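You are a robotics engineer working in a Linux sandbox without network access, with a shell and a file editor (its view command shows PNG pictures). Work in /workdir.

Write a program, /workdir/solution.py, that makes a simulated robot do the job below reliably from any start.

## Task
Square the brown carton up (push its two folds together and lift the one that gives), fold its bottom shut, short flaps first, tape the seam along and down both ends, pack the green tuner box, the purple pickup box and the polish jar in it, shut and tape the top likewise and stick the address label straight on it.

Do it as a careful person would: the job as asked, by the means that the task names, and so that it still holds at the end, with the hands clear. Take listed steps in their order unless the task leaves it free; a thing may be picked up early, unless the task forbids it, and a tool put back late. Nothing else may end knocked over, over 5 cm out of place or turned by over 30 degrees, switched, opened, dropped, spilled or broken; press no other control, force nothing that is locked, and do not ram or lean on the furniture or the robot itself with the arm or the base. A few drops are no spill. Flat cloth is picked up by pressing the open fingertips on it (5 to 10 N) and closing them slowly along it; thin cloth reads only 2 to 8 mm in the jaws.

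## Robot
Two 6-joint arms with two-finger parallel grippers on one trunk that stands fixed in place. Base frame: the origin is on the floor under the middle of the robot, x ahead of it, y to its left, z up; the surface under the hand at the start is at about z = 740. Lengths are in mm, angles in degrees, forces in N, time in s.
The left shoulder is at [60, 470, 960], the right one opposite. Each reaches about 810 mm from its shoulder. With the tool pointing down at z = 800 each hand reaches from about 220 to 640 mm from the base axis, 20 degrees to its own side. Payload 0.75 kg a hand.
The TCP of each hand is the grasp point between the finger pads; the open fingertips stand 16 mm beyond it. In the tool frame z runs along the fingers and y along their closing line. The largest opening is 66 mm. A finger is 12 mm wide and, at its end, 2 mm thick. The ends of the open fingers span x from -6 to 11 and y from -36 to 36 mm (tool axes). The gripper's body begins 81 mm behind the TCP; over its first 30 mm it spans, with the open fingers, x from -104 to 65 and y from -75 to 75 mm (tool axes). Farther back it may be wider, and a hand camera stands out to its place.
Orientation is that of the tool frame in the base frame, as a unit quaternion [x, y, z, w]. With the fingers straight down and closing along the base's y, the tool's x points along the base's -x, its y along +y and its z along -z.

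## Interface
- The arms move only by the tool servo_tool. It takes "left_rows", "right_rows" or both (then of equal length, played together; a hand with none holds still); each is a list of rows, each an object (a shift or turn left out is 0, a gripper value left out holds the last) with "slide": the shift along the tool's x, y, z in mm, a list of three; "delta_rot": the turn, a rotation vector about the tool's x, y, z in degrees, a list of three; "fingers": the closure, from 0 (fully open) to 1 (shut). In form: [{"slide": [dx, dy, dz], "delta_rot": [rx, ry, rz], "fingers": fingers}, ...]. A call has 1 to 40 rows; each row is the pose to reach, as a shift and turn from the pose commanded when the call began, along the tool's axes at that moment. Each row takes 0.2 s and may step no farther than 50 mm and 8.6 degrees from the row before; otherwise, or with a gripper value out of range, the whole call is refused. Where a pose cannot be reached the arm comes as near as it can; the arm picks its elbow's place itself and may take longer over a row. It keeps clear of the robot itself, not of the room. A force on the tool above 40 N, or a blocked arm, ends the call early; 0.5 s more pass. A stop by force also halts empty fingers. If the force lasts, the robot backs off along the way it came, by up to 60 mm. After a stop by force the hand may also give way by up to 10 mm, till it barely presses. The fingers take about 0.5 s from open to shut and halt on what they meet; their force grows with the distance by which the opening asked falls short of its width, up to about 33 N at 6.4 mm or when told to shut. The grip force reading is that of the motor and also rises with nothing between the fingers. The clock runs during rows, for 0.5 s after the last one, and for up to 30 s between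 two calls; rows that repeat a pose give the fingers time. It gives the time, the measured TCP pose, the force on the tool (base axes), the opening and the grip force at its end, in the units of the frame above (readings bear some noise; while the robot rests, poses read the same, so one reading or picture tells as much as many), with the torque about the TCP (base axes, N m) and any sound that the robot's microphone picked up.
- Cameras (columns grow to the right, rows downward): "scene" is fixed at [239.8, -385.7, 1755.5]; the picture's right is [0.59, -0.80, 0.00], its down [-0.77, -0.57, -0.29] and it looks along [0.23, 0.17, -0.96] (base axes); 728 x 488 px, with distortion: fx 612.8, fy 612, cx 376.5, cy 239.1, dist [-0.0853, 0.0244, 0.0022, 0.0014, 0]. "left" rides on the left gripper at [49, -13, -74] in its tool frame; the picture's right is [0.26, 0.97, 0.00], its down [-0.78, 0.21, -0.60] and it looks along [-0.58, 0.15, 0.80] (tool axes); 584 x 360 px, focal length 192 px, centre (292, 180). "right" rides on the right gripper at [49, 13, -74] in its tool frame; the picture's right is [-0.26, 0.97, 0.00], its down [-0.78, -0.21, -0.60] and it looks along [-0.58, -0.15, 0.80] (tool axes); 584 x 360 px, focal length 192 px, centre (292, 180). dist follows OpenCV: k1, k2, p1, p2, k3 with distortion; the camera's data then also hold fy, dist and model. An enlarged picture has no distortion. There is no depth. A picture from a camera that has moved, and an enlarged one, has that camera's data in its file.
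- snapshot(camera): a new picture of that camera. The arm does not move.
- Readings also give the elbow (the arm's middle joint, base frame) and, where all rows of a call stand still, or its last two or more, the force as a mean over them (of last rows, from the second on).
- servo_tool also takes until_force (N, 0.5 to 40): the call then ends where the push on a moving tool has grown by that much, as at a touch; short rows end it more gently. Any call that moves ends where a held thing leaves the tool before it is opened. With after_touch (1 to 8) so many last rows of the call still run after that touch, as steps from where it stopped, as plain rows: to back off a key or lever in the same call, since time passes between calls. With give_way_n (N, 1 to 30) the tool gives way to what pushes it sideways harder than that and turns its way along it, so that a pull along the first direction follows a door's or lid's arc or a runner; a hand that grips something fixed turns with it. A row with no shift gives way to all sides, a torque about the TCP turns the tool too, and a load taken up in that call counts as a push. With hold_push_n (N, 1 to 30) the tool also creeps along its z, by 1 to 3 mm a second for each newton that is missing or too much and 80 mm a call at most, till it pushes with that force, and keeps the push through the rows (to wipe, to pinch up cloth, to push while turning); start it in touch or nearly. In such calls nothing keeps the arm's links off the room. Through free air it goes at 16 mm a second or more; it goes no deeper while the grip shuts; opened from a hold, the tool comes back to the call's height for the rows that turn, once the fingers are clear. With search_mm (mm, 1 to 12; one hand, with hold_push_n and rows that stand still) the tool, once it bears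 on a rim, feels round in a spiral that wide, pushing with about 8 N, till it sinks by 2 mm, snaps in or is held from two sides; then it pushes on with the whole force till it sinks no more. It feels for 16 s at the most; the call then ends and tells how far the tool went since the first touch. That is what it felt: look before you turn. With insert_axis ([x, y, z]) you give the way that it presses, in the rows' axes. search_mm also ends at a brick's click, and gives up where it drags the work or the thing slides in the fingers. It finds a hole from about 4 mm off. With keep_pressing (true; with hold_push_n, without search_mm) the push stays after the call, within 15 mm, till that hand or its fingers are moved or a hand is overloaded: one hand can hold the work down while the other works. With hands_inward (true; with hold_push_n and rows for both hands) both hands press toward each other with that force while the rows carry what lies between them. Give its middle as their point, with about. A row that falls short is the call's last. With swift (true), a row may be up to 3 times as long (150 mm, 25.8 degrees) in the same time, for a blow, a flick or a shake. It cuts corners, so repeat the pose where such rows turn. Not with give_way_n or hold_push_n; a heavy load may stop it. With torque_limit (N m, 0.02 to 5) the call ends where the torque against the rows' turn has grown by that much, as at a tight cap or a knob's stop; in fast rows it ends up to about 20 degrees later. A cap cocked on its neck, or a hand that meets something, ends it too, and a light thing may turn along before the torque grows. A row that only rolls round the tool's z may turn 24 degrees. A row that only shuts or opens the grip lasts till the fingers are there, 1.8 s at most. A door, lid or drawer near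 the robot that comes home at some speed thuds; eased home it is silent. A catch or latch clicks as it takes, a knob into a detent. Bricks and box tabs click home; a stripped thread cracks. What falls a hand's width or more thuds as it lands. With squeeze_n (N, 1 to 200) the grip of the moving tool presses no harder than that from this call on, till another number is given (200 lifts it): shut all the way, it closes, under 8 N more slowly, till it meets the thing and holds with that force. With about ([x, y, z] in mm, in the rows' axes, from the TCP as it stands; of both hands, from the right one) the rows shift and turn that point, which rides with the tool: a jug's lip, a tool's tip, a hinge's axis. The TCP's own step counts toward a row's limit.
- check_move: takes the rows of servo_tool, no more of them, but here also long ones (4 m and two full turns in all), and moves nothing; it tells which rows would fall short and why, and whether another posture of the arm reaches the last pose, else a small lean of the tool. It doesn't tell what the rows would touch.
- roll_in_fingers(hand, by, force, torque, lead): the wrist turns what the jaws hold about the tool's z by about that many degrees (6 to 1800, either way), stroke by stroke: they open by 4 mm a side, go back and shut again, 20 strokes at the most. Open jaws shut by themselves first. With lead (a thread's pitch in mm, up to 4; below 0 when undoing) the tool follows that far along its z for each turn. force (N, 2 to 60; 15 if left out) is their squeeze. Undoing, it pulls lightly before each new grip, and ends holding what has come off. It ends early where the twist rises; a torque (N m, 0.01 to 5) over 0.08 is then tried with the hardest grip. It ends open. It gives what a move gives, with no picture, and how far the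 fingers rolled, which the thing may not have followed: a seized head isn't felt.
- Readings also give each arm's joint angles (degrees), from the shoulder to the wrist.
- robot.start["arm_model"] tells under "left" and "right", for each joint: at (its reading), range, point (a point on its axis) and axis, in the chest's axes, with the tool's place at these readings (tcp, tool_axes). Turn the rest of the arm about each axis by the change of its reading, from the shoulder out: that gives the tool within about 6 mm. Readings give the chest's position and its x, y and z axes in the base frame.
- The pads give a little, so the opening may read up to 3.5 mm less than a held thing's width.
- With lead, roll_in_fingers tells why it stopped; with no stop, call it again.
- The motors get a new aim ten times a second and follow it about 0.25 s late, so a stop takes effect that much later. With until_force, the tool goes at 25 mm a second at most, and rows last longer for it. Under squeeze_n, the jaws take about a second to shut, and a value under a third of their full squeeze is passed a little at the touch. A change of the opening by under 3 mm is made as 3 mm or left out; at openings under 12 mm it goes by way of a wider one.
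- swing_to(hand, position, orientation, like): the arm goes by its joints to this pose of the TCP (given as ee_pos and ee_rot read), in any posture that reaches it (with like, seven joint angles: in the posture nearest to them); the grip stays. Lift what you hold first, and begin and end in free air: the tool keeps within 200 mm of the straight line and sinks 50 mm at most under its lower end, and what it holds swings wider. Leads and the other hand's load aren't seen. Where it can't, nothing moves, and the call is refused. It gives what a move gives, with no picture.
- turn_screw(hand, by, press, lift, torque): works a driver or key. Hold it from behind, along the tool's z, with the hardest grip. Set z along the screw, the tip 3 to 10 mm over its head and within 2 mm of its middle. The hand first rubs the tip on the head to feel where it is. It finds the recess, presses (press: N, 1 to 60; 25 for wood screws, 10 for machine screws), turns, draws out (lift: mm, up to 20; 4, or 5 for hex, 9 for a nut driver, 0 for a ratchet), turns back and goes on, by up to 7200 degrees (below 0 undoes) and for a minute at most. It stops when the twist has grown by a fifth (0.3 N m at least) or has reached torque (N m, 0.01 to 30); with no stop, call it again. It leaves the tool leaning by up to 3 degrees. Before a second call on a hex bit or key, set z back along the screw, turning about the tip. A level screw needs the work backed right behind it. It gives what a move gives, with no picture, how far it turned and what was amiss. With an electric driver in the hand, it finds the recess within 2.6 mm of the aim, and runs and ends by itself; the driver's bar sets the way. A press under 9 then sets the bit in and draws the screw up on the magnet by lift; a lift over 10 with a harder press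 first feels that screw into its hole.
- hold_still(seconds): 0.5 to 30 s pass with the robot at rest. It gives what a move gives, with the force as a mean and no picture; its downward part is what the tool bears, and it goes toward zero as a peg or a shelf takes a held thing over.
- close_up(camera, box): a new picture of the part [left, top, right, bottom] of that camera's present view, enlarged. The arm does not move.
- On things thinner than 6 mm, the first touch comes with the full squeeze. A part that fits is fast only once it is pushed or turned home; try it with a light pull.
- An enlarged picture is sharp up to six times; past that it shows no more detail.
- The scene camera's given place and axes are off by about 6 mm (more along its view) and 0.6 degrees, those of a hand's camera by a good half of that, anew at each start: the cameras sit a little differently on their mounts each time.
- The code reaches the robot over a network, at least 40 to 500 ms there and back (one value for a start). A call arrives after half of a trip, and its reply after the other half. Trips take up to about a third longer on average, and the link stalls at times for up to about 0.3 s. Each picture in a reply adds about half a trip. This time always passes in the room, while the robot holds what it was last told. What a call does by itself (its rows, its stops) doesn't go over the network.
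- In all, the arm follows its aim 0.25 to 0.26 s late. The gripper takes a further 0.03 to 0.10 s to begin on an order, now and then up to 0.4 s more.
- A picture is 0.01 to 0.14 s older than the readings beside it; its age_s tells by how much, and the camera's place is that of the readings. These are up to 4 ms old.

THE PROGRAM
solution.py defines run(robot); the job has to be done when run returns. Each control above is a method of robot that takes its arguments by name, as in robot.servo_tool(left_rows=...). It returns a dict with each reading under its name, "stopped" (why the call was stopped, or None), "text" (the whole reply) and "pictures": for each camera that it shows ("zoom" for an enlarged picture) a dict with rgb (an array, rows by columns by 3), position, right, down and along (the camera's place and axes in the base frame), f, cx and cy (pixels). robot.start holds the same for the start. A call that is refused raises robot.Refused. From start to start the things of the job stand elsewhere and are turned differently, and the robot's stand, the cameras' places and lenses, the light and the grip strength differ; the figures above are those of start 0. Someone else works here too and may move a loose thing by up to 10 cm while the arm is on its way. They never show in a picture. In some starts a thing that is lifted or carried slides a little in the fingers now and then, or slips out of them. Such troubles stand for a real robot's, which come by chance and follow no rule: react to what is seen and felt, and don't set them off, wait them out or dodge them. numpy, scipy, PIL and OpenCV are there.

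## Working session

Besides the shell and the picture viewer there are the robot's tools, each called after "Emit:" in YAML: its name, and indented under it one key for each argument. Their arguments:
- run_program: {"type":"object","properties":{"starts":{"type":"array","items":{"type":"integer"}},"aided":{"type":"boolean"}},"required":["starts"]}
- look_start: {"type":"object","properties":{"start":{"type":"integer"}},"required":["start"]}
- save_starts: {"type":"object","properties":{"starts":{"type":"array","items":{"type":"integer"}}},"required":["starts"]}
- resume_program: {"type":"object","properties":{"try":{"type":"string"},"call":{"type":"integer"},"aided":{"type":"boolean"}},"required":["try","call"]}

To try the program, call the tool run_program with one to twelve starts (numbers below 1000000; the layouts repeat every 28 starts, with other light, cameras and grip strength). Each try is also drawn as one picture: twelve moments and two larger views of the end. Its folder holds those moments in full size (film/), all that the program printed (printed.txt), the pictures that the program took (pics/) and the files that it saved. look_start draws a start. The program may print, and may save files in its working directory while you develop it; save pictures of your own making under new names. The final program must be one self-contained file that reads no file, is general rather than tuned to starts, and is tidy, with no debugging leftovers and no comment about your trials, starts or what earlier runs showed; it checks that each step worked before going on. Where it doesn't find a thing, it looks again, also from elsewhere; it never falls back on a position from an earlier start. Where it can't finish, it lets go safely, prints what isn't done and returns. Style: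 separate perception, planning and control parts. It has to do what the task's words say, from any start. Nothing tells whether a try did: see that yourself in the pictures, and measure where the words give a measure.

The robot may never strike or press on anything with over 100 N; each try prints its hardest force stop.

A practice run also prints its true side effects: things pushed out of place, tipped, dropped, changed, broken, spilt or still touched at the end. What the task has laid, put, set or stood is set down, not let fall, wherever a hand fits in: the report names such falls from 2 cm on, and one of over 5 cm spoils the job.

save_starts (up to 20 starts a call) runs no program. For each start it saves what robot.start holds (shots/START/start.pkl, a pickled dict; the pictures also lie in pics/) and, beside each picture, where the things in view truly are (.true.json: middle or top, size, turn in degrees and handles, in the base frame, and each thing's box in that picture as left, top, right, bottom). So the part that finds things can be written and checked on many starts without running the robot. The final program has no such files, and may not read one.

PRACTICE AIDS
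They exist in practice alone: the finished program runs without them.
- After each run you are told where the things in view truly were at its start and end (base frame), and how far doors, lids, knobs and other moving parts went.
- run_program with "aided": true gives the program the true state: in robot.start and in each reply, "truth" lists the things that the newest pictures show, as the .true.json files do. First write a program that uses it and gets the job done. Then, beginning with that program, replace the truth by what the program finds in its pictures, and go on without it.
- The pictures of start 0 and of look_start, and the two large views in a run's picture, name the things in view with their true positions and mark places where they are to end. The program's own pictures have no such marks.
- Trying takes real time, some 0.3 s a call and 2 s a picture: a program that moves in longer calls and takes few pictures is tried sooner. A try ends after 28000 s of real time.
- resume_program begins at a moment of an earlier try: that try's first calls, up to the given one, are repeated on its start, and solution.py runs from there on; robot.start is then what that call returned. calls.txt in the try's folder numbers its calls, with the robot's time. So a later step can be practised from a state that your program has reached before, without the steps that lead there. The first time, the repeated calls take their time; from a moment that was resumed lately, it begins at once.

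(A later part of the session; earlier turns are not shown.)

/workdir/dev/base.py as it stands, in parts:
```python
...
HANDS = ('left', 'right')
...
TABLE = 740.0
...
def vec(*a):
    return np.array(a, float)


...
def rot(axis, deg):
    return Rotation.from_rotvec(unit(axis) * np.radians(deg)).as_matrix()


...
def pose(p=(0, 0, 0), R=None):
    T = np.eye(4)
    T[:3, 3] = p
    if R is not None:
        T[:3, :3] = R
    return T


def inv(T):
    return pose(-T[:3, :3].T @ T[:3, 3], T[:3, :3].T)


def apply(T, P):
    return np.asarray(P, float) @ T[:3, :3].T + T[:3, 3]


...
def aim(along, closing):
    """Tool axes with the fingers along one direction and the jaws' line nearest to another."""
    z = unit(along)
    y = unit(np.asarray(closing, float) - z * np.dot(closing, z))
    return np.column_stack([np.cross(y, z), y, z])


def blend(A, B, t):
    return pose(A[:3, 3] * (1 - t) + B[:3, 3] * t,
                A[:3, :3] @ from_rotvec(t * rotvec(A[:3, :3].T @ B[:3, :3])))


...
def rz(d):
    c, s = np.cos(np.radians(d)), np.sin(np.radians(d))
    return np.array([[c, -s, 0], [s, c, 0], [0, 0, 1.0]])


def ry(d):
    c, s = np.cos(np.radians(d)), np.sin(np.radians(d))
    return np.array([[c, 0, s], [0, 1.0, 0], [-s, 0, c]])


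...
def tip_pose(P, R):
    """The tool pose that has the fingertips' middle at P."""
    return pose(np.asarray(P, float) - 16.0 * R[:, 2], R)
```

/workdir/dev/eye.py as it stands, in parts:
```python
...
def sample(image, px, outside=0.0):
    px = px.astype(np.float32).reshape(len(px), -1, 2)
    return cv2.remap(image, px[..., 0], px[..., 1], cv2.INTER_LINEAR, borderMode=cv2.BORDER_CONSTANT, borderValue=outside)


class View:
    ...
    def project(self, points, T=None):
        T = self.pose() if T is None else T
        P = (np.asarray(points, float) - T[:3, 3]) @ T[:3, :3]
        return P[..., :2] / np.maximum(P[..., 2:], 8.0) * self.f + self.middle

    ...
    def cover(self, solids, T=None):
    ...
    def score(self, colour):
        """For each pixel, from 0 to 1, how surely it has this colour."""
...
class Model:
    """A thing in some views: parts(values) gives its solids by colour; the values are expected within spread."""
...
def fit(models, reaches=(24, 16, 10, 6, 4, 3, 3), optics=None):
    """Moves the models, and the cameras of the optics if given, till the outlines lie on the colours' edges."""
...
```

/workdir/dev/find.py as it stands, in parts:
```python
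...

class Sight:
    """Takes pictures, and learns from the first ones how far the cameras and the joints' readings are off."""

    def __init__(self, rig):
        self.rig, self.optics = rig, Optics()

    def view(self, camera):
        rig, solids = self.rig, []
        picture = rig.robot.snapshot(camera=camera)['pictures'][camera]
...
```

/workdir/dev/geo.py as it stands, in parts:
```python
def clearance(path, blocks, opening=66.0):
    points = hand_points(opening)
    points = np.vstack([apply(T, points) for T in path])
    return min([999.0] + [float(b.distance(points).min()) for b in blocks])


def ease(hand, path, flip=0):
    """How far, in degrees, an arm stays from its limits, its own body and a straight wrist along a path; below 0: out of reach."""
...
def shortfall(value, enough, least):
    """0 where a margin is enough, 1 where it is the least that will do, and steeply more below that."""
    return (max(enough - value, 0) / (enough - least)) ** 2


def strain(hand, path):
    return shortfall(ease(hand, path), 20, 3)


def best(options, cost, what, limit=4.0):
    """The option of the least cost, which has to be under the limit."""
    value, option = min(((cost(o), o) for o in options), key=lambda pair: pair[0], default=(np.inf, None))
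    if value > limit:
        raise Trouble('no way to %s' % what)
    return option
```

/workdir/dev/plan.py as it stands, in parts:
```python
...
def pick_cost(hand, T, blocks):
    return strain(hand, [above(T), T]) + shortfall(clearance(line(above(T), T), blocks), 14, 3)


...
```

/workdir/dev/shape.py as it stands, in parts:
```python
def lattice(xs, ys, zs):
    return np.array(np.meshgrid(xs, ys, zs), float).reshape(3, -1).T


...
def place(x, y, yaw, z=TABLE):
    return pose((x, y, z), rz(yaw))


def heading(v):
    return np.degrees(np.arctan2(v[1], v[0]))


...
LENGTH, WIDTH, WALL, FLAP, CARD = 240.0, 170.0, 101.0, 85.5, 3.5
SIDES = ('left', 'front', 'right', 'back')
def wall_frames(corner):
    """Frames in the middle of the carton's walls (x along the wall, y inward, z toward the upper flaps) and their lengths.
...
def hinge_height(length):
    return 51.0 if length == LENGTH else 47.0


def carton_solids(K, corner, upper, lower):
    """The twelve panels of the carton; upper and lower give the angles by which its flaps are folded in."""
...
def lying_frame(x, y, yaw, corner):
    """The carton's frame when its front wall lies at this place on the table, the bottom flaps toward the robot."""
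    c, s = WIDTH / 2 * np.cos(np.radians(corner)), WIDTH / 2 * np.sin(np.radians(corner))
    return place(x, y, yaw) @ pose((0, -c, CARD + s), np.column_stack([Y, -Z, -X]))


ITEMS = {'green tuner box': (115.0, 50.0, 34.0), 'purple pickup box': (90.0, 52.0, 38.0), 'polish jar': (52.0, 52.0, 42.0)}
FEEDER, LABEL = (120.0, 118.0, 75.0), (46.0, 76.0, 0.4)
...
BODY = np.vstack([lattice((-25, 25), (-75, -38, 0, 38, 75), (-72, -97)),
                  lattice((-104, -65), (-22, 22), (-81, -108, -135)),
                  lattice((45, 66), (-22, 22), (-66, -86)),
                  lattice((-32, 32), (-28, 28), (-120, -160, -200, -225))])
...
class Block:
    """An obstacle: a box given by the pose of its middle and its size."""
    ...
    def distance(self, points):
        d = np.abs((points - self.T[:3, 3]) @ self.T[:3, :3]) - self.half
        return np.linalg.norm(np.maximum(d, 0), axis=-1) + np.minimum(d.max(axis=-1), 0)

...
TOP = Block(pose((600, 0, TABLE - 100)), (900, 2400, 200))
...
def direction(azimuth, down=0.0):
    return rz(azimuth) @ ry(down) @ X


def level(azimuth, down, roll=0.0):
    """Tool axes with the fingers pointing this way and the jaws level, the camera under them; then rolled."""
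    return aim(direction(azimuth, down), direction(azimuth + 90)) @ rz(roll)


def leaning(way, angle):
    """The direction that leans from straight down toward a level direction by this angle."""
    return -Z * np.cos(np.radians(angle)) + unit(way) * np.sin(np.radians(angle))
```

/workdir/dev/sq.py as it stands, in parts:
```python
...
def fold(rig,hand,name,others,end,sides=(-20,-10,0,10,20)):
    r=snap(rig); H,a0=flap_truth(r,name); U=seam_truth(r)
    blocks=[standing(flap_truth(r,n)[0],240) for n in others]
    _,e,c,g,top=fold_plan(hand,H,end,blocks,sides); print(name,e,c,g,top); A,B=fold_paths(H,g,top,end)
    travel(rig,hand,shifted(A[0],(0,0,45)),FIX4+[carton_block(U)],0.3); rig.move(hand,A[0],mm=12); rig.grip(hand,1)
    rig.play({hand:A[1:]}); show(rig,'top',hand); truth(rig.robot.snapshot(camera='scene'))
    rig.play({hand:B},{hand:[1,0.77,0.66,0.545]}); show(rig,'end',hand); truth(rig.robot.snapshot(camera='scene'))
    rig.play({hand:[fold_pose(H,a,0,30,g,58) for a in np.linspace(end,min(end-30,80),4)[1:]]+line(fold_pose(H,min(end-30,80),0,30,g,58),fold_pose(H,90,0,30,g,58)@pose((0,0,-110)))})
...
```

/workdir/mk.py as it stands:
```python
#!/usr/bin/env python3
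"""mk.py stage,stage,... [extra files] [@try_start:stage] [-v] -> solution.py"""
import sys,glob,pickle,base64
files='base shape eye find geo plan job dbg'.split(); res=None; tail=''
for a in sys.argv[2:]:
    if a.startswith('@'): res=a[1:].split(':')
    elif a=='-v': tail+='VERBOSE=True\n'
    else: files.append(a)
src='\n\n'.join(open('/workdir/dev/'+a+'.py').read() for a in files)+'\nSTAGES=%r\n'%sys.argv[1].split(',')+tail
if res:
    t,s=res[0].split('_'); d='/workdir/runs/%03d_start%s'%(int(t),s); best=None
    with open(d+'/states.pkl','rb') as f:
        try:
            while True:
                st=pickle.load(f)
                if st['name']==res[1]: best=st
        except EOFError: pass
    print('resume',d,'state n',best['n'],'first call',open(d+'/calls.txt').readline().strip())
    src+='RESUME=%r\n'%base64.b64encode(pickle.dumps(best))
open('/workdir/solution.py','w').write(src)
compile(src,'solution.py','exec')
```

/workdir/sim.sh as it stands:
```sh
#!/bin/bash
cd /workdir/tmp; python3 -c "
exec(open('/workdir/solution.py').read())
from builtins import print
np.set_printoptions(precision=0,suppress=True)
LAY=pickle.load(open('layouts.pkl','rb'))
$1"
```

```bash
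cd /workdir; for i in 042 043 044 045 046 047; do d=runs/${i}_start4; echo "=== $d"; awk '/^def run/{f=1} f' $d/solution.py | grep -v '^RESUME' | cut -c1-330; cut -c1-150 $d/log.txt; done
```

```text
=== runs/042_start4
def run(robot):
    rig=start(robot); U=seam_truth(snap(rig)); MEMO['gun']=1
    rig.move('left',left_pose(U,85,0,75),left_pose(U,15,0,75),push=0*Z); rig.move('left',left_pose(U,15,0,9),mm=10,push=-14*Z); show(rig,'hold','left')
    g=pose(vec(464,-541,769)+rz(10)@vec(36,8,0),rz(10)); T=g@GTd(30); G=GTd(36); print(postures("right",T)[0])
    travel(rig,'right',shifted(T,(0,0,90)),FIX4+[carton_block(U,8)],0.2); rig.move('right',T,mm=12); rig.grip('right',1,squeeze_n=200)
    arm=rig.arm['right']; arm.load=[(3,apply(inv(G),(-15,-8,0)),-3.5*Z)]; arm.point=apply(inv(G),ROLLER)
    rig.move('right',shifted(T,(0,0,120)),mm=15); show(rig,'lifted','right'); r=snap(rig,'right'); U=seam_truth(snap(rig)); MEMO['U']=U
    x,z,_=track(-192,25); travel(rig,'right',gun_at(U,x,z,-15)@G,FIX4+[carton_block(U,8)],held=apply(inv(G),GUNPTS)); rig.trim('right'); roller_at(rig,U,G,'before'); snap(rig,'right')
    roll(rig,U,G,[-192]*2,-15,0,12); roll(rig,U,G,[-192]*5,-15,[0,2,4,6,6]); roller_at(rig,U,G,'pressed'); zoom_at(rig,apply(U,(-130,0,-20)),110)
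    roll(rig,U,G,np.linspace(-192,-143,8),-15,6); roller_at(rig,U,G,'edge'); zoom_at(rig,apply(U,(-130,0,-20)),110)
    roll(rig,U,G,np.r_[np.linspace(-143,-123,7),np.linspace(-115,-70,6)],np.linspace(-15,0,13),8); roller_at(rig,U,G,'top'); zoom_at(rig,apply(U,(-130,0,-20)),110); snap(rig,'right')
    for s,phi in ((0,20),(120,55),(192,60),(192,40)): print(s,I(postures('right',gun_at(U,*track(s)[:2],phi)@G)[0]) if postures('right',gun_at(U,*track(s)[:2],phi)@G) else None)


     ~ C 358,-204,876 y-64.0 t90; wall 87; Blrfb 90,90,90,90; Tlrfb 0,0,-4,6
[hold] t=228 | L 426,-150,934 lag 5,-5,-3 rot -1,-1,0 F -9,15,9 w 65
[-22.6  22.2 134.7  99.9  15.9  50.7]
[lifted] t=238 | R 423,-559,858 lag 7,-2,13 rot 0,-2,0 F 0,1,-14 w 22
     ~ C 356,-199,876 y-67.0 t90; gun 457,-536,874 y10.0 t1; wall 88; Blrfb 89,89,90,89
     ~ C 356,-199,876 y-67.0 t90; gun 458,-536,874 y10.0 t1; wall 88; Blrfb 89,89,90,89
[before] t=247 roller -158,8,-58 phi -15 lag -2,-2,15 F 7,11,-7 w 22 
     ~ C 356,-199,876 y-67.0 t90; gun 529,-399,986 y141.0 t82; wall 88; Blrfb 89,89,90,89
[pressed] t=250 roller -128,2,-45 phi -16 lag -4,1,3 F -10,-14,-3 w 22 
     ~ C 356,-199,876 y-67.0 t90; gun 522,-372,997 y137.0 t84; wall 88; Blrfb 89,89,90,89
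[edge] t=253 roller -127,3,0 phi -16 lag -6,2,6 F -4,-2,-13 w 22 
     ~ C 356,-199,876 y-67.0 t90; gun 522,-371,1043 y139.0 t83; wall 88; Blrfb 89,89,90,89
[top] t=256 roller -101,12,-4 phi 5 lag 15,-1,20 F -10,-3,-9 w 24 
     ~ C 356,-199,876 y-67.0 t90; gun 491,-308,1066 y-100.0 t81; wall 88; Blrfb 89,89,90,89
     ~ C 356,-199,876 y-67.0 t90; gun 491,-308,1066 y-100.0 t81; wall 88; Blrfb 89,89,90,89
0 56,1,93,-50,52,42
120 80,50,33,-70,90,22
192 82,62,25,-73,92,22
192 78,37,58,-64,78,44
=== runs/043_start4
def run(robot):
    rig=start(robot); U=MEMO['U']; G=GTd(29.5); arm=rig.arm['right']; arm.load=[(3,apply(inv(G),(-15,-8,0)),-3.0*Z)]; arm.point=apply(inv(G),ROLLER); arm.bias[:]=0
    rig.move('right',gun_at(U,-165,45,0)@G,gun_at(U,-105,40,12)@G); rig.trim('right'); roller_at(rig,U,G,'above')
    for phi,f in ((12,18),(-22,10),(-40,10)):
        rig.move('right',gun_at(U,-100,33,phi)@G); roll(rig,U,G,[-100]*6,phi,np.linspace(0,f,6)); rig.take(robot.hold_still(seconds=2)); roller_at(rig,U,G,'pressed'); zoom_at(rig,apply(U,(-90,0,10)),70)
        roll(rig,U,G,np.linspace(-100,-55,8),np.linspace(phi,max(phi,-15),8),f); roller_at(rig,U,G,'rolled'); zoom_at(rig,apply(U,(-90,0,10)),70)
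        roll(rig,U,G,[-55]*2,max(phi,-15),0,15)


[above] t=249 roller -101,6,23 phi 11 lag 0,1,17 F -3,11,-11 w 22 
[pressed] t=255 roller -101,0,17 phi 13 lag -2,0,1 F 2,-10,23 w 22 
     ~ C 354,-200,876 y-67.0 t90; gun 487,-281,1089 y-65.0 t90; wall 88; Blrfb 90,90,90,90; Tlrfb -,0,1,-
[rolled] t=258 roller -71,7,17 phi 15 lag 7,-4,1 F -6,9,10 w 22  heard: rip
     ~ C 354,-201,876 y-67.0 t90; gun 469,-251,1090 y-66.0 t90; wall 88; Blrfb 90,90,90,90; Tlrfb -,0,2,-
[pressed] t=266 roller -108,4,12 phi -21 lag 5,-3,3 F 0,-2,9 w 22 
     ~ C 355,-201,876 y-67.0 t90; gun 517,-359,1047 y113.0 t90; wall 88; Blrfb 90,90,90,90; Tlrfb -,0,1,-
[rolled] t=269 roller -62,5,12 phi -13 lag 2,-3,3 F -5,-10,7 w 22  heard: rip, rip
     ~ C 355,-201,876 y-67.0 t90; gun 492,-301,1059 y114.0 t90; wall 88; Blrfb 90,90,90,90; Tlrfb -,0,1,-
[pressed] t=277 roller -106,4,8 phi -38 lag 2,-2,4 F -2,-1,8 w 23 
     ~ C 355,-201,876 y-67.0 t90; gun 528,-382,1008 y113.0 t90; wall 88; Blrfb 90,90,90,90; Tlrfb -,0,1,-
[rolled] t=280 roller -61,9,9 phi -13 lag 1,-3,7 F -1,0,-2 w 23  heard: rip, rip
     ~ C 355,-201,876 y-67.0 t90; gun 490,-300,1056 y115.0 t89; wall 88; Blrfb 90,90,90,90; Tlrfb -,0,1,-
=== runs/044_start4
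def run(robot):
    rig=start(robot); U=MEMO['U']; G=GTd(29.5); arm=rig.arm['right']; arm.load=[(3,apply(inv(G),(-15,-8,0)),-3.0*Z)]; arm.point=apply(inv(G),ROLLER); arm.bias[:]=0
    rig.move('left',rig.goal('left'),push=-22*Z)
    s=-(123.5+18.85+32)
    for phi,fs in ((-20,(4,8,12)),(-50,(3,7,12))):
        x,z,_=track(s,22); rig.move('right',gun_at(U,x,z,phi)@G,push=0*Z); rig.trim('right'); rig.move('right',gun_at(U,x+10,z,phi)@G); roller_at(rig,U,G,'beside')
        f0=0
        for f in fs:
            roll(rig,U,G,[s]*4,phi,np.linspace(f0,f,4)); f0=f; rig.take(robot.hold_still(seconds=1.5)); roller_at(rig,U,G,'pressed %d'%f); zoom_at(rig,apply(U,(-125,0,-25)),70)


[beside] t=250 roller -145,2,-30 phi -21 lag 0,0,5 F -8,-13,-4 w 22 
[pressed 4] t=254 roller -130,2,-29 phi -21 lag -2,0,5 F -10,-12,-4 w 22 
     ~ C 356,-200,876 y-67.0 t90; gun 530,-382,1004 y114.0 t90; wall 88; Blrfb 90,90,90,90
[pressed 8] t=258 roller -126,3,-28 phi -21 lag -6,0,4 F -10,-9,-5 w 22 
     ~ C 356,-200,876 y-67.0 t90; gun 529,-379,1005 y113.0 t90; wall 88; Blrfb 90,90,90,90
[pressed 12] t=262 roller -115,4,-25 phi -22 lag -14,0,3 F -10,-6,-6 w 23 
     ~ C 356,-200,876 y-67.0 t90; gun 527,-374,1005 y114.0 t90; wall 88; Blrfb 90,90,90,90
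[beside] t=265 roller -147,-2,-28 phi -51 lag 1,2,3 F -10,-9,-8 w 22 
[pressed 3] t=269 roller -130,-1,-29 phi -51 lag -5,2,6 F -10,-10,-9 w 22 
     ~ C 356,-200,876 y-67.0 t90; gun 549,-418,936 y113.0 t90; wall 88; Blrfb 90,90,90,90
[pressed 7] t=273 roller -129,0,-29 phi -51 lag -5,2,5 F -10,-7,-10 w 22 
     ~ C 356,-200,876 y-67.0 t90; gun 548,-418,937 y113.0 t90; wall 88; Blrfb 90,90,90,90
[pressed 12] t=277 roller -128,0,-28 phi -51 lag -7,2,3 F -17,-8,-8 w 22 
     ~ C 356,-200,876 y-66.0 t90; gun 548,-417,938 y113.0 t91; wall 88; Blrfb 90,90,90,90
=== runs/045_start4
def run(robot):
    rig=start(robot); U=MEMO['U']; G=GTd(29.5); arm=rig.arm['right']; arm.load=[(3,apply(inv(G),(-15,-8,0)),-3.0*Z)]; arm.point=apply(inv(G),ROLLER); arm.bias[:]=0
    rig.move('left',rig.goal('left'),push=-18*Z)
    s=-(123.5+18.85+32); phi=-45
    x,z,_=track(s,25); rig.move('right',gun_at(U,x,z,phi)@G,push=0*Z); rig.trim('right'); rig.move('right',gun_at(U,x+12,z,phi)@G); roller_at(rig,U,G,'beside')
    roll(rig,U,G,[s]*4,phi,np.linspace(0,4,4),-3); roller_at(rig,U,G,'pressed'); zoom_at(rig,apply(U,(-125,0,-25)),70)
    roll(rig,U,G,np.linspace(s,-142,6),np.linspace(phi,-35,6),5,-3); roller_at(rig,U,G,'up'); zoom_at(rig,apply(U,(-125,0,-25)),70)
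    roll(rig,U,G,np.linspace(-142,-120,8),np.linspace(-35,-10,8),np.linspace(5,8,8),-2); roller_at(rig,U,G,'corner'); zoom_at(rig,apply(U,(-125,0,-25)),70)
    roll(rig,U,G,np.linspace(-120,-40,8),np.linspace(-10,5,8),10); roller_at(rig,U,G,'top'); zoom_at(rig,apply(U,(-60,0,-15)),110)
    rig.move('left',left_pose(U,30,0,50),push=0*Z); snap(rig); rig.move('left',left_pose(U,200,-60,120),tip_pose((520,170,1000),aim(tilt(-Y,65),X)))
    roll(rig,U,G,np.linspace(-40,110,14),np.linspace(5,40,14),12); roller_at(rig,U,G,'top'); zoom_at(rig,apply(U,(0,0,-15)),130)
    roll(rig,U,G,np.linspace(110,145,9),np.linspace(40,60,9),np.linspace(10,1.5,9)); roller_at(rig,U,G,'corner'); zoom_at(rig,apply(U,(100,0,0)),100); snap(rig,'right')
    roll(rig,U,G,np.linspace(145,190,6),60,1.5); roller_at(rig,U,G,'down'); zoom_at(rig,apply(U,(100,0,0)),100); snap(rig,'left')
    for phi in (50,40,30):
        rig.move('right',gun_at(U,135.5+(60-phi)*0.5,-54-(60-phi)*0.3,phi)@G,push=0*Z); roller_at(rig,U,G,'cut'); snap(rig,'left')
    rig.move('right',gun_at(U,190,-60,30)@G); roller_at(rig,U,G,'away'); snap(rig,'left'); snap(rig)


[beside] t=251 roller -148,-1,-29 phi -45 lag 0,1,3 F -10,-11,-7 w 22 
[pressed] t=252 roller -133,-1,-28 phi -45 lag 1,0,3 F -13,-9,-9 w 22  heard: rip
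     ~ C 356,-200,876 y-67.0 t90; gun 546,-416,953 y113.0 t90; wall 88; Blrfb 90,90,90,89
[up] t=255 roller -129,2,0 phi -36 lag -2,0,8 F -6,0,-14 w 22  heard: rip
     ~ C 356,-200,876 y-67.0 t90; gun 540,-403,1003 y112.0 t91; wall 88; Blrfb 90,90,90,89
[corner] t=258 roller -126,11,-7 phi -9 lag 3,-1,21 F -9,-13,-2 w 22 
     ~ C 356,-200,876 y-67.0 t90; gun 517,-356,1045 y127.0 t88; wall 88; Blrfb 90,90,90,89
[top] t=260 roller -81,19,-12 phi 11 lag 22,-4,29 F -16,11,-9 w 26  heard: rip
     ~ C 356,-200,876 y-67.0 t90; gun 479,-281,1064 y-82.0 t80; wall 88; Blrfb 90,90,90,89
     ~ C 326,-114,876 y-72.0 t90; gun 462,-253,1052 y-114.0 t84; wall 87; Blrfb 88,89,54,56
[top] t=270 roller 124,22,-17 phi 36 lag -2,-7,29 F -17,11,-8 w 22 
     ~ C 263,57,876 y-77.0 t90; gun 364,-28,1048 y-76.0 t85; wall 87; Blrfb 88,88,56,52
[corner] t=272 roller 135,8,-6 phi 58 lag 5,-1,5 F -24,14,-6 w 22 
     ~ C 264,69,876 y-76.0 t90; gun 347,32,1036 y-70.0 t88; wall 87; Blrfb 89,88,60,48
     ~ C 264,69,876 y-76.0 t90; gun 347,32,1035 y-70.0 t88; wall 87; Blrfb 89,88,60,48
[down] t=275 roller 126,3,-28 phi 62 lag 6,0,-10 F 8,-5,9 w 22  heard: snap
     ~ C 264,69,876 y-76.0 t90; gun 349,30,1012 y-70.0 t88; wall 87; Blrfb 89,88,73,46
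     ~ C 264,69,876 y-76.0 t90; gun 349,30,1012 y-70.0 t88; wall 87; Blrfb 89,88,73,46
[cut] t=277 roller 131,3,-41 phi 51 lag 8,0,-14 F 17,-10,6 w 23 
     ~ C 264,69,876 y-76.0 t90; gun 356,12,1016 y-71.0 t88; wall 87; Blrfb 89,88,74,46
[cut] t=278 roller 144,6,-59 phi 39 lag 5,-1,-3 F 15,-11,1 w 23 
     ~ C 248,113,876 y-77.0 t90; gun 358,-2,997 y-73.0 t87; wall 87; Blrfb 89,88,73,46
[cut] t=280 roller 156,11,-77 phi 28 lag 1,-4,12 F 17,-12,-4 w 22 
     ~ C 245,124,876 y-78.0 t90; gun 363,-17,988 y-76.0 t87; wall 87; Blrfb 88,88,53,46
[away] t=281 roller 193,12,-68 phi 28 lag 3,-5,6 F -19,13,-6 w 22 
     ~ C 239,142,876 y-79.0 t90; gun 348,18,998 y-76.0 t87; wall 87; Blrfb 88,88,53,46
     ~ C 239,142,876 y-79.0 t90; gun 348,18,998 y-76.0 t87; wall 87; Blrfb 88,88,53,46
=== runs/046_start4
def run(robot):
    rig=start(robot); U=MEMO['U']; G=GTd(29.5); arm=rig.arm['right']; arm.load=[(3,apply(inv(G),(-15,-8,0)),-3.0*Z)]; arm.point=apply(inv(G),ROLLER); arm.bias[:]=0
    rig.move('left',rig.goal('left'),push=-14*Z)
    rig.move('right',gun_at(U,-160,-55,-5)@G,push=0*Z); rig.trim('right'); MEMO['g']=(-160,-55,-5,0,0)
    go(rig,U,G,[(-145,-50,-5,0,0)]); roller_at(rig,U,G,'beside'); zoom_at(rig,apply(U,(-125,0,-25)),70)
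    go(rig,U,G,[(-128,-33,-5,1,1)],3); roller_at(rig,U,G,'pressed'); zoom_at(rig,apply(U,(-125,0,-25)),70)
    go(rig,U,G,[(-128,-10,-5,2,3)]); roller_at(rig,U,G,'up'); zoom_at(rig,apply(U,(-125,0,-25)),70)
    go(rig,U,G,[(-128,22,-5,2,3)]); roller_at(rig,U,G,'corner'); zoom_at(rig,apply(U,(-125,0,-25)),70)
    go(rig,U,G,[(-115,22,-5,3,0),(-100,18,-8,3,-8),(-40,18,-12,3,-10)]); roller_at(rig,U,G,'top'); zoom_at(rig,apply(U,(-60,0,-15)),110)
    rig.move('left',left_pose(U,30,0,50),push=0*Z); snap(rig); rig.move('left',left_pose(U,200,-60,120),tip_pose((520,170,1000),aim(tilt(-Y,65),X)))
    go(rig,U,G,[(20,18,-12,3,-10)],10); roller_at(rig,U,G,'top'); zoom_at(rig,apply(U,(0,0,-15)),130)
    go(rig,U,G,[(110,18,-12,3,-10)],10); roller_at(rig,U,G,'top'); zoom_at(rig,apply(U,(0,0,-15)),130)


[beside] t=250 roller -144,1,-52 phi -5 lag -1,-1,2 F -4,-12,-6 w 22 
     ~ C 356,-199,876 y-67.0 t90; gun 521,-363,1006 y111.0 t90; wall 88; Blrfb 89,89,90,89
[pressed] t=254 roller -130,1,-35 phi -5 lag 1,-2,2 F -3,-2,-10 w 22 
     ~ C 356,-200,876 y-67.0 t90; gun 515,-349,1024 y106.0 t91; wall 88; Blrfb 89,89,90,89
[up] t=255 roller -129,0,-9 phi -5 lag -1,-1,-2 F -2,-3,-13 w 22 
     ~ C 356,-200,876 y-67.0 t90; gun 516,-348,1050 y104.0 t91; wall 88; Blrfb 89,89,90,89
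[corner] t=258 roller -117,-1,25 phi -7 lag -6,0,-2 F 1,-2,-12 w 22 
     ~ C 356,-200,876 y-67.0 t90; gun 514,-340,1081 y106.0 t91; wall 88; Blrfb 89,89,90,89
[top] t=262 roller -31,7,19 phi -13 lag -5,-6,1 F -1,-9,6 w 22  heard: rip, rip
     ~ C 356,-200,876 y-67.0 t90; gun 478,-277,1065 y113.0 t90; wall 88; Blrfb 90,90,90,90
     ~ C 356,-199,876 y-67.0 t90; gun 478,-277,1065 y114.0 t90; wall 88; Blrfb 90,90,90,90
[top] t=269 roller 30,7,19 phi -14 lag -4,-5,2 F -4,9,1 w 22  heard: rip
     ~ C 356,-199,876 y-67.0 t90; gun 456,-222,1064 y114.0 t90; wall 88; Blrfb 90,90,90,90
[top] t=272 roller 120,9,19 phi -14 lag -4,-7,2 F -7,8,2 w 22  heard: rip, rip
     ~ C 355,-198,877 y-67.0 t90; gun 418,-140,1064 y115.0 t90; wall 88; Blrfb 90,90,90,90
=== runs/047_start4
def run(robot):
    rig=start(robot); U=MEMO['U']; G=GTd(29.5); arm=rig.arm['right']; arm.load=[(3,apply(inv(G),(-15,-8,0)),-3.0*Z)]; arm.point=apply(inv(G),ROLLER); arm.bias[:]=0
    rig.move('left',rig.goal('left'),push=-14*Z)
    rig.move('right',gun_at(U,-160,-60,-25)@G,push=0*Z); rig.trim('right'); MEMO['g']=(-160,-60,-25,0,0)
    Zm=lambda t:(roller_at(rig,U,G,t),zoom_at(rig,apply(U,(-125,0,-25)),60))
    go(rig,U,G,[(-140,-60,-25,0,0),(-133,-52,-25,0,0),(-131,-28,-25,5,2)],3); Zm('pressed')
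    go(rig,U,G,[(-131,-14,-25,5,3)]); Zm('up')
    go(rig,U,G,[(-131,0,-25,5,3)]); Zm('up')
    go(rig,U,G,[(-131,14,-22,4,4)]); Zm('up')
    go(rig,U,G,[(-131,26,-15,3,4)]); Zm('corner')
    go(rig,U,G,[(-115,26,-10,3,0),(-100,20,-10,3,-8)]); Zm('over')
    go(rig,U,G,[(-40,18,-12,3,-10)]); Zm('top')
    rig.move('left',left_pose(U,30,0,50),push=0*Z); rig.move('left',left_pose(U,200,-60,120),tip_pose((520,170,1000),aim(tilt(-Y,65),X)))
    go(rig,U,G,[(110,18,-12,3,-10)],10); roller_at(rig,U,G,'top'); zoom_at(rig,apply(U,(0,0,-15)),130)


[pressed] t=254 roller -127,2,-32 phi -26 lag -3,-1,5 F -6,-1,-14 w 22  heard: rip
     ~ C 356,-200,876 y-67.0 t90; gun 532,-387,993 y113.0 t90; wall 88; Blrfb 89,89,90,89
[up] t=256 roller -126,2,-16 phi -26 lag -3,0,4 F -5,-1,-14 w 22  heard: rip
     ~ C 356,-200,876 y-67.0 t90; gun 533,-387,1008 y113.0 t90; wall 88; Blrfb 89,89,90,89
[up] t=258 roller -125,1,-3 phi -26 lag -4,1,5 F -5,-1,-13 w 22  heard: rip
     ~ C 356,-200,876 y-67.0 t90; gun 534,-385,1021 y112.0 t91; wall 88; Blrfb 89,89,90,89
[up] t=259 roller -120,-1,19 phi -25 lag -4,1,0 F -5,0,-11 w 22 
     ~ C 356,-200,876 y-67.0 t90; gun 531,-378,1045 y112.0 t90; wall 88; Blrfb 89,89,90,89
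[corner] t=261 roller -113,0,30 phi -19 lag -7,2,2 F -3,-3,-11 w 22 
     ~ C 356,-200,876 y-67.0 t90; gun 524,-362,1068 y111.0 t90; wall 88; Blrfb 89,89,90,89
[over] t=263 roller -84,6,20 phi -13 lag -5,-3,5 F -5,-10,9 w 22  heard: rip
     ~ C 356,-200,876 y-67.0 t90; gun 503,-325,1065 y112.0 t90; wall 88; Blrfb 89,89,90,90
[top] t=266 roller -28,8,18 phi -15 lag -3,-5,4 F -5,-10,11 w 22  heard: rip, rip
     ~ C 356,-200,876 y-67.0 t90; gun 480,-276,1061 y113.0 t90; wall 88; Blrfb 89,89,90,90
[top] t=275 roller 121,10,14 phi -15 lag -1,-4,9 F -6,6,3 w 22  heard: rip, rip, rip
     ~ C 353,-192,882 y-67.0 t90; gun 420,-138,1056 y116.0 t88; wall 88; Blrfb 90,90,90,90
```

```bash
cd /workdir; ./sim.sh "
for L in range(28):
    c=LAY[L]['flat carton']; F=place(*c); f=LAY[L]['label feeder']; g=LAY[L]['tape gun']
    cs=apply(F,lattice((-137,137),(-290,120),(0,)))
    print(L,I(c),'minx %d'%cs[:,0].min(),'feeder',I(f),'inF',I(apply(inv(F),(*f[:2],740))[:2]),'gun',I(g),'inF',I(apply(inv(F),(*g[:2],740))[:2]),'items minx',int(min(LAY[L][n][0] for n in ITEMS)))
"; cat dev/lay.py | head -20; cat dev/plat.py
```

```text
0 441,-182,-5 minx 279 feeder 623,56,-27 inF 161,253 gun 473,-614,7 inF 70,-428 items minx 313
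1 399,-238,-8 minx 222 feeder 625,30,19 inF 187,297 gun 541,-605,-5 inF 191,-344 items minx 333
2 445,-165,0 minx 308 feeder 576,75,0 inF 131,240 gun 500,-595,10 inF 55,-430 items minx 329
3 454,-214,8 minx 301 feeder 583,48,5 inF 164,241 gun 545,-638,15 inF 31,-432 items minx 442
4 445,-115,0 minx 308 feeder 576,125,0 inF 131,240 gun 500,-545,10 inF 55,-430 items minx 332
5 491,-70,5 minx 344 feeder 661,224,-21 inF 195,278 gun 568,-497,13 inF 40,-432 items minx 436
6 481,-186,-16 minx 269 feeder 602,68,5 inF 46,278 gun 464,-619,0 inF 103,-421 items minx 350
7 453,-126,-12 minx 258 feeder 670,118,-24 inF 162,284 gun 454,-560,3 inF 91,-424 items minx 381
8 508,-140,-4 minx 351 feeder 668,103,-2 inF 143,254 gun 545,-572,8 inF 67,-428 items minx 367
9 484,-125,-10 minx 298 feeder 576,75,0 inF 56,213 gun 494,-558,4 inF 85,-425 items minx 321
10 427,-159,18 minx 259 feeder 567,199,-6 inF 244,297 gun 575,-500,-6 inF 35,-370 items minx 401
11 445,-15,0 minx 308 feeder 576,225,0 inF 131,240 gun 500,-445,10 inF 55,-430 items minx 306
12 415,-204,-7 minx 243 feeder 510,95,33 inF 58,308 gun 438,-637,6 inF 76,-427 items minx 304
13 494,-43,5 minx 347 feeder 592,186,-26 inF 118,220 gun 571,-470,13 inF 40,-432 items minx 307
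14 474,-68,5 minx 327 feeder 611,190,3 inF 159,245 gun 551,-495,13 inF 40,-432 items minx 332
15 414,-246,-6 minx 247 feeder 586,45,15 inF 141,307 gun 442,-679,6 inF 73,-427 items minx 357
16 357,-65,0 minx 220 feeder 616,122,9 inF 259,187 gun 412,-495,10 inF 55,-430 items minx 308
17 484,-185,-1 minx 341 feeder 637,63,-1 inF 148,251 gun 534,-616,9 inF 58,-430 items minx 368
18 384,-204,1 minx 244 feeder 451,5,-11 inF 71,208 gun 443,-633,11 inF 52,-430 items minx 303
19 318,-164,20 minx 148 feeder 467,68,17 inF 219,167 gun 461,-573,22 inF -5,-433 items minx 281
20 476,-261,12 minx 317 feeder 593,6,7 inF 170,237 gun 584,-681,17 inF 19,-433 items minx 395
21 484,-165,20 minx 314 feeder 641,128,15 inF 248,222 gun 627,-574,22 inF -5,-433 items minx 405
22 500,-167,-25 minx 253 feeder 710,36,-15 inF 104,272 gun 442,-597,-5 inF 129,-414 items minx 413
23 435,-151,6 minx 286 feeder 569,108,4 inF 160,243 gun 517,-577,14 inF 37,-432 items minx 309
24 363,-106,4 minx 217 feeder 604,182,-6 inF 261,270 gun 436,-533,12 inF 43,-431 items minx 292
25 445,-115,0 minx 308 feeder 595,135,0 inF 150,250 gun 500,-545,10 inF 55,-430 items minx 315
26 505,-252,-13 minx 306 feeder 637,11,3 inF 69,286 gun 501,-685,2 inF 94,-423 items minx 413
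27 479,-93,16 minx 314 feeder 531,192,-13 inF 129,260 gun 605,-508,20 inF 7,-433 items minx 302
import json,numpy as np,glob
def T(s):
    o={}
    for f in sorted(glob.glob(f'/workdir/shots/{s}/pics/*.true.json')):
        for t in json.load(open(f))['things']: o.setdefault(t['name'],t)
    if 'brown carton' not in o:
        t=o['brown carton back wall']; ax=np.array(t['axis']); yaw=np.degrees(np.arctan2(-ax[1],-ax[0]))
        o['brown carton']={'centre':np.array(t['centre'])+170*np.array([ax[1],-ax[0],0]),'yaw':yaw-90}
    return o
if __name__=='__main__':
  for s in range(28):
    o=T(s); c=o['brown carton']; a=np.radians(c['yaw']+90); R=np.array([[np.cos(a),np.sin(a)],[-np.sin(a),np.cos(a)]])
    def rel(n):
        if n not in o: return '       -        '
        p=R@(np.array(o[n]['centre'][:2])-c['centre'][:2]); return '%4d %4d %4d |'%(p[0],p[1],(o[n]['yaw']-c['yaw']-90+180)%360-180)
    print('%2d %4d %4d %4d ||'%(s,*c['centre'][:2],c['yaw']+90),*[rel(n) for n in('red tape gun','label feeder','green tuner box','purple pickup box','polish jar')])
import pickle,cv2,numpy as np
exec(open('dev/bird.py').read().split('import subprocess')[0])
ims=[]
for s in (4,16,18,8):
    p=pickle.load(open('shots/%d/start.pkl'%s,'rb'))['pictures']['scene']; im=(255*(p['rgb'][...,::-1]/255.)**0.6).astype('u1').copy()
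    for (x,z),c in {(200,833):(0,0,255),(180,833):(0,255,0),(200,790):(255,0,0),(180,790):(0,255,255)}.items():
        P=np.array([[x,y,z] for y in range(-600,600,25)],float); u,v=proj(p,P)
        for a,b in zip(u,v): cv2.circle(im,(int(a),int(b)),1,c,-1)
    ims.append(im)
cv2.imwrite('tmp/m.jpg',np.vstack([np.hstack(ims[:2]),np.hstack(ims[2:])]),[1,88])
```

```bash
cd /workdir; python3 - <<'E'
import re
s=open('dev/shape.py').read()
s=s.replace('''ITEMS = {''','''class Carton:
    """The carton: values are x, y, its turn, its corner's angle and the angles of the upper flaps; z tells how it stands."""

    name = 'carton'
    LYING, BOTTOM_UP, TOP_UP = TABLE, TABLE + 136.5, TABLE + 53.5

    def __init__(self, values=None, z=TABLE):
        self.values, self.z = None if values is None else np.array(values, float), z

    @property
    def base(self):
        return place(*self.values[:3])

    @property
    def frame(self):
        x, y, yaw, corner = self.values[:4]
        return lying_frame(x, y, yaw, corner) if self.z == self.LYING else place(x, y, yaw + 90, self.z)

    @property
    def seam(self):
        """The frame in the middle of the upper opening, at the height of the short flaps' hinges."""
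        return self.frame @ pose((0, 0, hinge_height(WIDTH)))

    def hinge(self, side):
        """The frame on an upper flap's hinge: x along it, y inward, z up."""
        F, length = wall_frames(self.values[3])[SIDES.index(side)]
        return self.frame @ F @ pose((0, 0, hinge_height(length)))

    @property
    def solids(self):
        return carton_solids(self.frame, self.values[3], self.values[4:], [90.0 * (self.z == self.TOP_UP)] * 4)

    def parts(self, values):
        return {'brown': Carton(values, self.z).solids}

    @property
    def blocks(self):
        P = apply(inv(self.base), np.vstack(self.solids))
        return [Block(self.base @ pose((P.min(0) + P.max(0)) / 2), np.ptp(P, axis=0))]


ITEMS = {''')
open('dev/shape.py','w').write(s)

s=open('dev/find.py').read()
s=s.replace('''class Sight:''','''def brown_area(views, carton):
    """How much of a carton's outline, in mm², the views show to be brown, less what they show not to be."""
    total = 0.0
    for view in views:
        scale = np.linalg.norm(view.pose()[:3, 3] - carton.frame[:3, 3]) / view.f[0]
        total += scale ** 2 * (2 * view.score('brown') - 1)[(view.cover(carton.solids) > 0) & (view.hidden == 0)].sum()
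    return total


def search_carton(views, guess, reach, turn):
    """The guess, shifted and turned so that it lies on brown in all the views."""
    shifts = lattice(*[np.arange(-reach, reach + 1, 12.0)] * 2, (0,))
    found = []
    for angle in np.arange(-turn, turn + 1, 7.0):
        carton = Carton(guess.values + np.eye(8)[2] * angle, guess.z)
        points = np.vstack([[0.8 * p + 0.2 * s.mean(0) for p in s[[0, 3, 5, 6]]] for s in carton.solids])
        match = 0
        for view in views:
            px = view.project(points + shifts[:, None])
            match = match + np.where(sample(view.hidden, px, 1) > 0, 0.7, sample(view.score('brown'), px)).mean(1)
        for i in np.argsort(-match)[:3]:
            found.append(Carton(carton.values + np.append(shifts[i], np.zeros(5)), guess.z))
    return max(found, key=lambda c: brown_area(views, c))


def fit_carton(views, guess, flaps=3.0):
    """The carton that best matches the views, near a guess whose flaps' angles are known that well; and how well it does."""
    lying = guess.z == Carton.LYING
    model = Model(guess.parts, guess.values, [25, 25, 10, 15 if lying else 4 if guess.z == Carton.BOTTOM_UP else 1, *np.broadcast_to(flaps, 4)], views)
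    fit([model], (20, 14, 9, 6, 4, 3, 3))
    return Carton(model.values, guess.z), model.agreement if model.seen > 40 else 0.0


class Sight:''')
open('dev/find.py','w').write(s)
E
cat >> dev/plan.py <<'E'


def stop_pose(F, azimuth, lean, flip):
    """The left hand's shut fingers on the table, as a stop for the flat carton's left fold."""
    way = direction(azimuth)
    return F @ tip_pose((-30, 131, 1), aim(leaning(way, lean), -way) @ rz(flip)) @ pose((-5, 0, 0))


def notch_pose(F, corner, preload=0.0, rise=0.0):
    """The right hand, open, with its lower fingertip in the lying carton's right fold."""
    R = aim(leaning(Y, 25), Y)
    tip = vec(-25, preload - LENGTH / 2, 2 + rise) + WIDTH * (rot(X, -corner) @ -Y)
    return F @ pose(tip - R @ vec(0, -33, 16), R)


def lying(F, corner):
    return Carton((*F[:2, 3], heading(F[:, 0]), corner, 0, 0, 0, 0))


def edge_points(solids):
    return np.vstack([np.linspace(s[i], s[j], 9) for s in solids for i, j in ((0, 3), (0, 4), (0, 2), (0, 1), (7, 6), (7, 5), (7, 3))])


def room_for(carton, blocks):
    points = edge_points(carton.solids)
    return min(b.distance(points).min() for b in blocks)


OVERBENT = 136.0


def plan_squaring(F, blocks):
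    """How the left hand stands, and how far the carton has to go to the right before it is bent past square."""
    wall = Block(F @ pose((0, 100, 100)), (274, 42, 160))

    def stop_cost(way):
        T = stop_pose(F, *way)
        return (pick_cost('left', T, blocks) + shortfall(wall.distance(apply(T, BODY)).min(), 10, 2)
                + abs(way[0] + 90) / 100 + abs(way[1] - 42) / 50)

    def slide_cost(slide):
        moved = F @ pose((0, 11 - slide, 0))
        return (shortfall(room_for(lying(moved, OVERBENT + 3), blocks), 20, 8) + slide / 200
                + strain('right', [notch_pose(moved, a) for a in (90, 115, OVERBENT)]))

    way = best([(a, lean, flip) for a in (-105, -90, -75, -60, -45) for lean in (42, 48, 54) for flip in (180, 0)], stop_cost, 'stop the carton')
    return way, best((0, 30, 50, 70, 90, 110), slide_cost, 'square the carton')


def tipped(F, W, angle):
    """The frame in the middle of the carton, turned as the lying one's base, while it is tipped up from F and taken to W."""
    share = min(1.0, angle / 60)
    share *= share * (3 - 2 * share)
    a, late = np.radians(angle), np.radians(max(angle, 60))
    ahead = share * (88.5 * np.sin(late) - 136.5 * np.cos(late) - 88.5)
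    height = 136.5 * np.sin(a) + 88.5 * np.cos(a) + 2 * np.sin(2 * a) + min(2, angle / 3)
    return blend(F, W, share) @ pose((ahead, 0, height), ry(angle))


def tipping_pose(F, W, angle, grasp, back=0.0, turn=0.0):
    """A hand on a short bottom flap; grasp gives its side, the offset along it, the fingers' slope and their roll."""
    side, offset, slope, roll = grasp
    return tipped(F, W, angle) @ pose((-108 - back, side * (LENGTH + CARD) / 2, offset), level(0, slope + turn, roll))


def tipping_path(F, W, grasp):
    return ([tipping_pose(F, W, 0, grasp, 50)] + [tipping_pose(F, W, a, grasp) for a in range(0, 91, 10)]
            + [tipping_pose(F, W, 90, grasp, 25, -10), tipping_pose(F, W, 90, grasp, 52, -20)])


def tipping_cost(hand, F, W, grasp, blocks):
    path = tipping_path(F, W, grasp)
    return (shortfall(max(ease(hand, path, 0), ease(hand, path, 1)), 20, 3) + shortfall(clearance(path, blocks + [TOP], 46), 20, 5)
            + abs(grasp[1] - 10) / 300)


TIPPING = [(hand, (side, offset, slope, roll)) for hand in HANDS for side in (1, -1) for offset in (-30, 0, 25, 50)
           for slope in (5, 15, 25, 35, 45) for roll in (0, 180)]
E
./mk.py survey; ./sim.sh "
def world(L):
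    th=things_of_the_job()
    for k,t in th.items(): t.values=np.array(LAY[L][k],float)
    F=th['flat carton'].frame
    return F,[standing_block(F@pose((390,-30,0)),(300,640,275))]+th['label feeder'].blocks+th['tape gun'].blocks
import time
for L in range(28):
    F,B=world(L); t=time.time()
    try: way,slide=plan_squaring(F,B)
    except Trouble as e: print(L,e); continue
    T=stop_pose(F,*way); F2=F@pose((0,11-slide,0)); W=place(max(400,min(455,F[0,3]-10)),-150,50)
    c=sorted((tipping_cost(h,F2,W,g,B),h,g) for h,g in TIPPING)
    print(L,way,slide,'ease %d clr %d'%(ease('left',[above(T),T]),clearance([T],B)),'R %d'%ease('right',[notch_pose(F,a) for a in (2,30,60,90)]),[('%.2f'%x[0],x[1],x[2]) for x in (c[0],[y for y in c if y[1]!=c[0][1]][0])],'%.1f'%(time.time()-t))
"
```

```text
0 (-75, 42, 0) 50 ease 16 clr 18 R 34 [('0.49', 'right', (1, 50, 5, 0)), ('49.03', 'left', (-1, 0, 5, 0))] 0.6
1 (-75, 42, 0) 30 ease 12 clr 57 R 25 [('5.88', 'right', (1, 50, 5, 0)), ('49.03', 'left', (-1, 0, 5, 0))] 0.6
2 (-90, 54, 180) 70 ease 16 clr 17 R 41 [('0.67', 'right', (1, 50, 5, 0)), ('49.03', 'left', (-1, 0, 5, 0))] 0.6
3 (-90, 42, 180) 70 ease 13 clr 48 R 35 [('1.24', 'right', (1, 50, 5, 0)), ('49.03', 'left', (-1, 0, 5, 0))] 0.5
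4 (-90, 48, 180) 70 ease 14 clr 17 R 38 [('0.67', 'right', (1, 50, 5, 0)), ('49.03', 'left', (-1, 0, 5, 0))] 0.6
5 (-90, 42, 0) 0 ease 22 clr 41 R 33 [('1.71', 'right', (1, 0, 15, 0)), ('49.03', 'left', (-1, 0, 5, 0))] 0.5
6 (-45, 54, 180) 50 ease 8 clr 6 R 28 [('1.13', 'right', (1, -30, 25, 0)), ('49.03', 'left', (-1, 0, 5, 0))] 0.5
7 (-90, 42, 0) 30 ease 12 clr 14 R 27 [('1.09', 'right', (1, 50, 5, 0)), ('49.03', 'left', (-1, 0, 5, 0))] 0.5
8 (-75, 54, 180) 50 ease 14 clr 48 R 39 [('0.79', 'right', (1, 0, 15, 0)), ('49.03', 'left', (-1, 0, 5, 0))] 0.5
9 (-60, 54, 0) 110 ease 17 clr -1 R 32 [('1.71', 'right', (1, 0, 15, 0)), ('49.03', 'left', (-1, 0, 5, 0))] 0.5
10 (-105, 48, 0) 0 ease 21 clr 71 R 32 [('3.85', 'right', (-1, -30, 25, 0)), ('49.03', 'left', (-1, 0, 5, 0))] 0.6
11 (-90, 42, 180) 70 ease 15 clr 17 R 33 [('0.67', 'right', (1, 50, 5, 0)), ('49.03', 'left', (-1, 0, 5, 0))] 0.6
12 (-60, 54, 180) 30 ease 10 clr 21 R 27 [('3.32', 'right', (1, 25, 5, 0)), ('49.03', 'left', (-1, 0, 5, 0))] 0.6
13 (-75, 48, 180) 110 ease 22 clr 20 R 33 [('1.71', 'right', (1, 0, 15, 0)), ('49.03', 'left', (-1, 0, 5, 0))] 0.5
14 (-90, 48, 180) 70 ease 18 clr 43 R 36 [('1.87', 'right', (1, 0, 15, 0)), ('49.03', 'left', (-1, 0, 5, 0))] 0.5
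15 (-75, 42, 0) 0 ease 10 clr 20 R 31 [('3.27', 'right', (1, 25, 5, 0)), ('49.03', 'left', (-1, 0, 5, 0))] 0.6
16 (-90, 42, 0) 0 ease 25 clr 92 R 23 [('6.38', 'right', (1, 50, 5, 0)), ('49.03', 'left', (-1, 0, 5, 0))] 0.6
17 (-75, 42, 0) 50 ease 13 clr 11 R 39 [('1.71', 'right', (1, 0, 15, 0)), ('49.03', 'left', (-1, 0, 5, 0))] 0.5
18 (-45, 54, 0) 110 ease 11 clr -1 R 31 [('6.38', 'right', (1, 50, 5, 0)), ('49.03', 'left', (-1, 0, 5, 0))] 0.6
19 (-105, 48, 0) 110 ease -11 clr 35 R 40 [('6.38', 'right', (1, 50, 5, 0)), ('49.03', 'left', (-1, 0, 5, 0))] 0.6
20 (-90, 48, 180) 70 ease 5 clr 53 R 27 [('2.30', 'right', (1, -30, 25, 0)), ('49.03', 'left', (-1, 0, 5, 0))] 0.5
21 (-90, 54, 0) 0 ease 15 clr 82 R 21 [('2.94', 'right', (1, 25, 5, 0)), ('49.03', 'left', (-1, 0, 5, 0))] 0.5
22 (-45, 54, 180) 50 ease 5 clr 54 R 21 [('0.67', 'right', (1, 0, 15, 0)), ('49.03', 'left', (-1, 0, 5, 0))] 0.5
23 (-90, 54, 180) 70 ease 20 clr 44 R 40 [('3.15', 'right', (1, 25, 5, 0)), ('49.03', 'left', (-1, 0, 5, 0))] 0.6
24 (-90, 42, 0) 0 ease 19 clr 94 R 28 [('6.38', 'right', (1, 50, 5, 0)), ('49.03', 'left', (-1, 0, 5, 0))] 0.6
25 (-90, 48, 180) 50 ease 14 clr 36 R 38 [('0.67', 'right', (1, 50, 5, 0)), ('49.03', 'left', (-1, 0, 5, 0))] 0.6
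26 (-45, 54, 180) 30 ease 1 clr 28 R 40 [('0.50', 'right', (1, 0, 15, 0)), ('49.03', 'left', (-1, 0, 5, 0))] 0.5
27 (-90, 48, 180) 50 ease 19 clr 22 R 26 [('2.94', 'right', (1, 25, 5, 0)), ('49.03', 'left', (-1, 0, 5, 0))] 0.5
```

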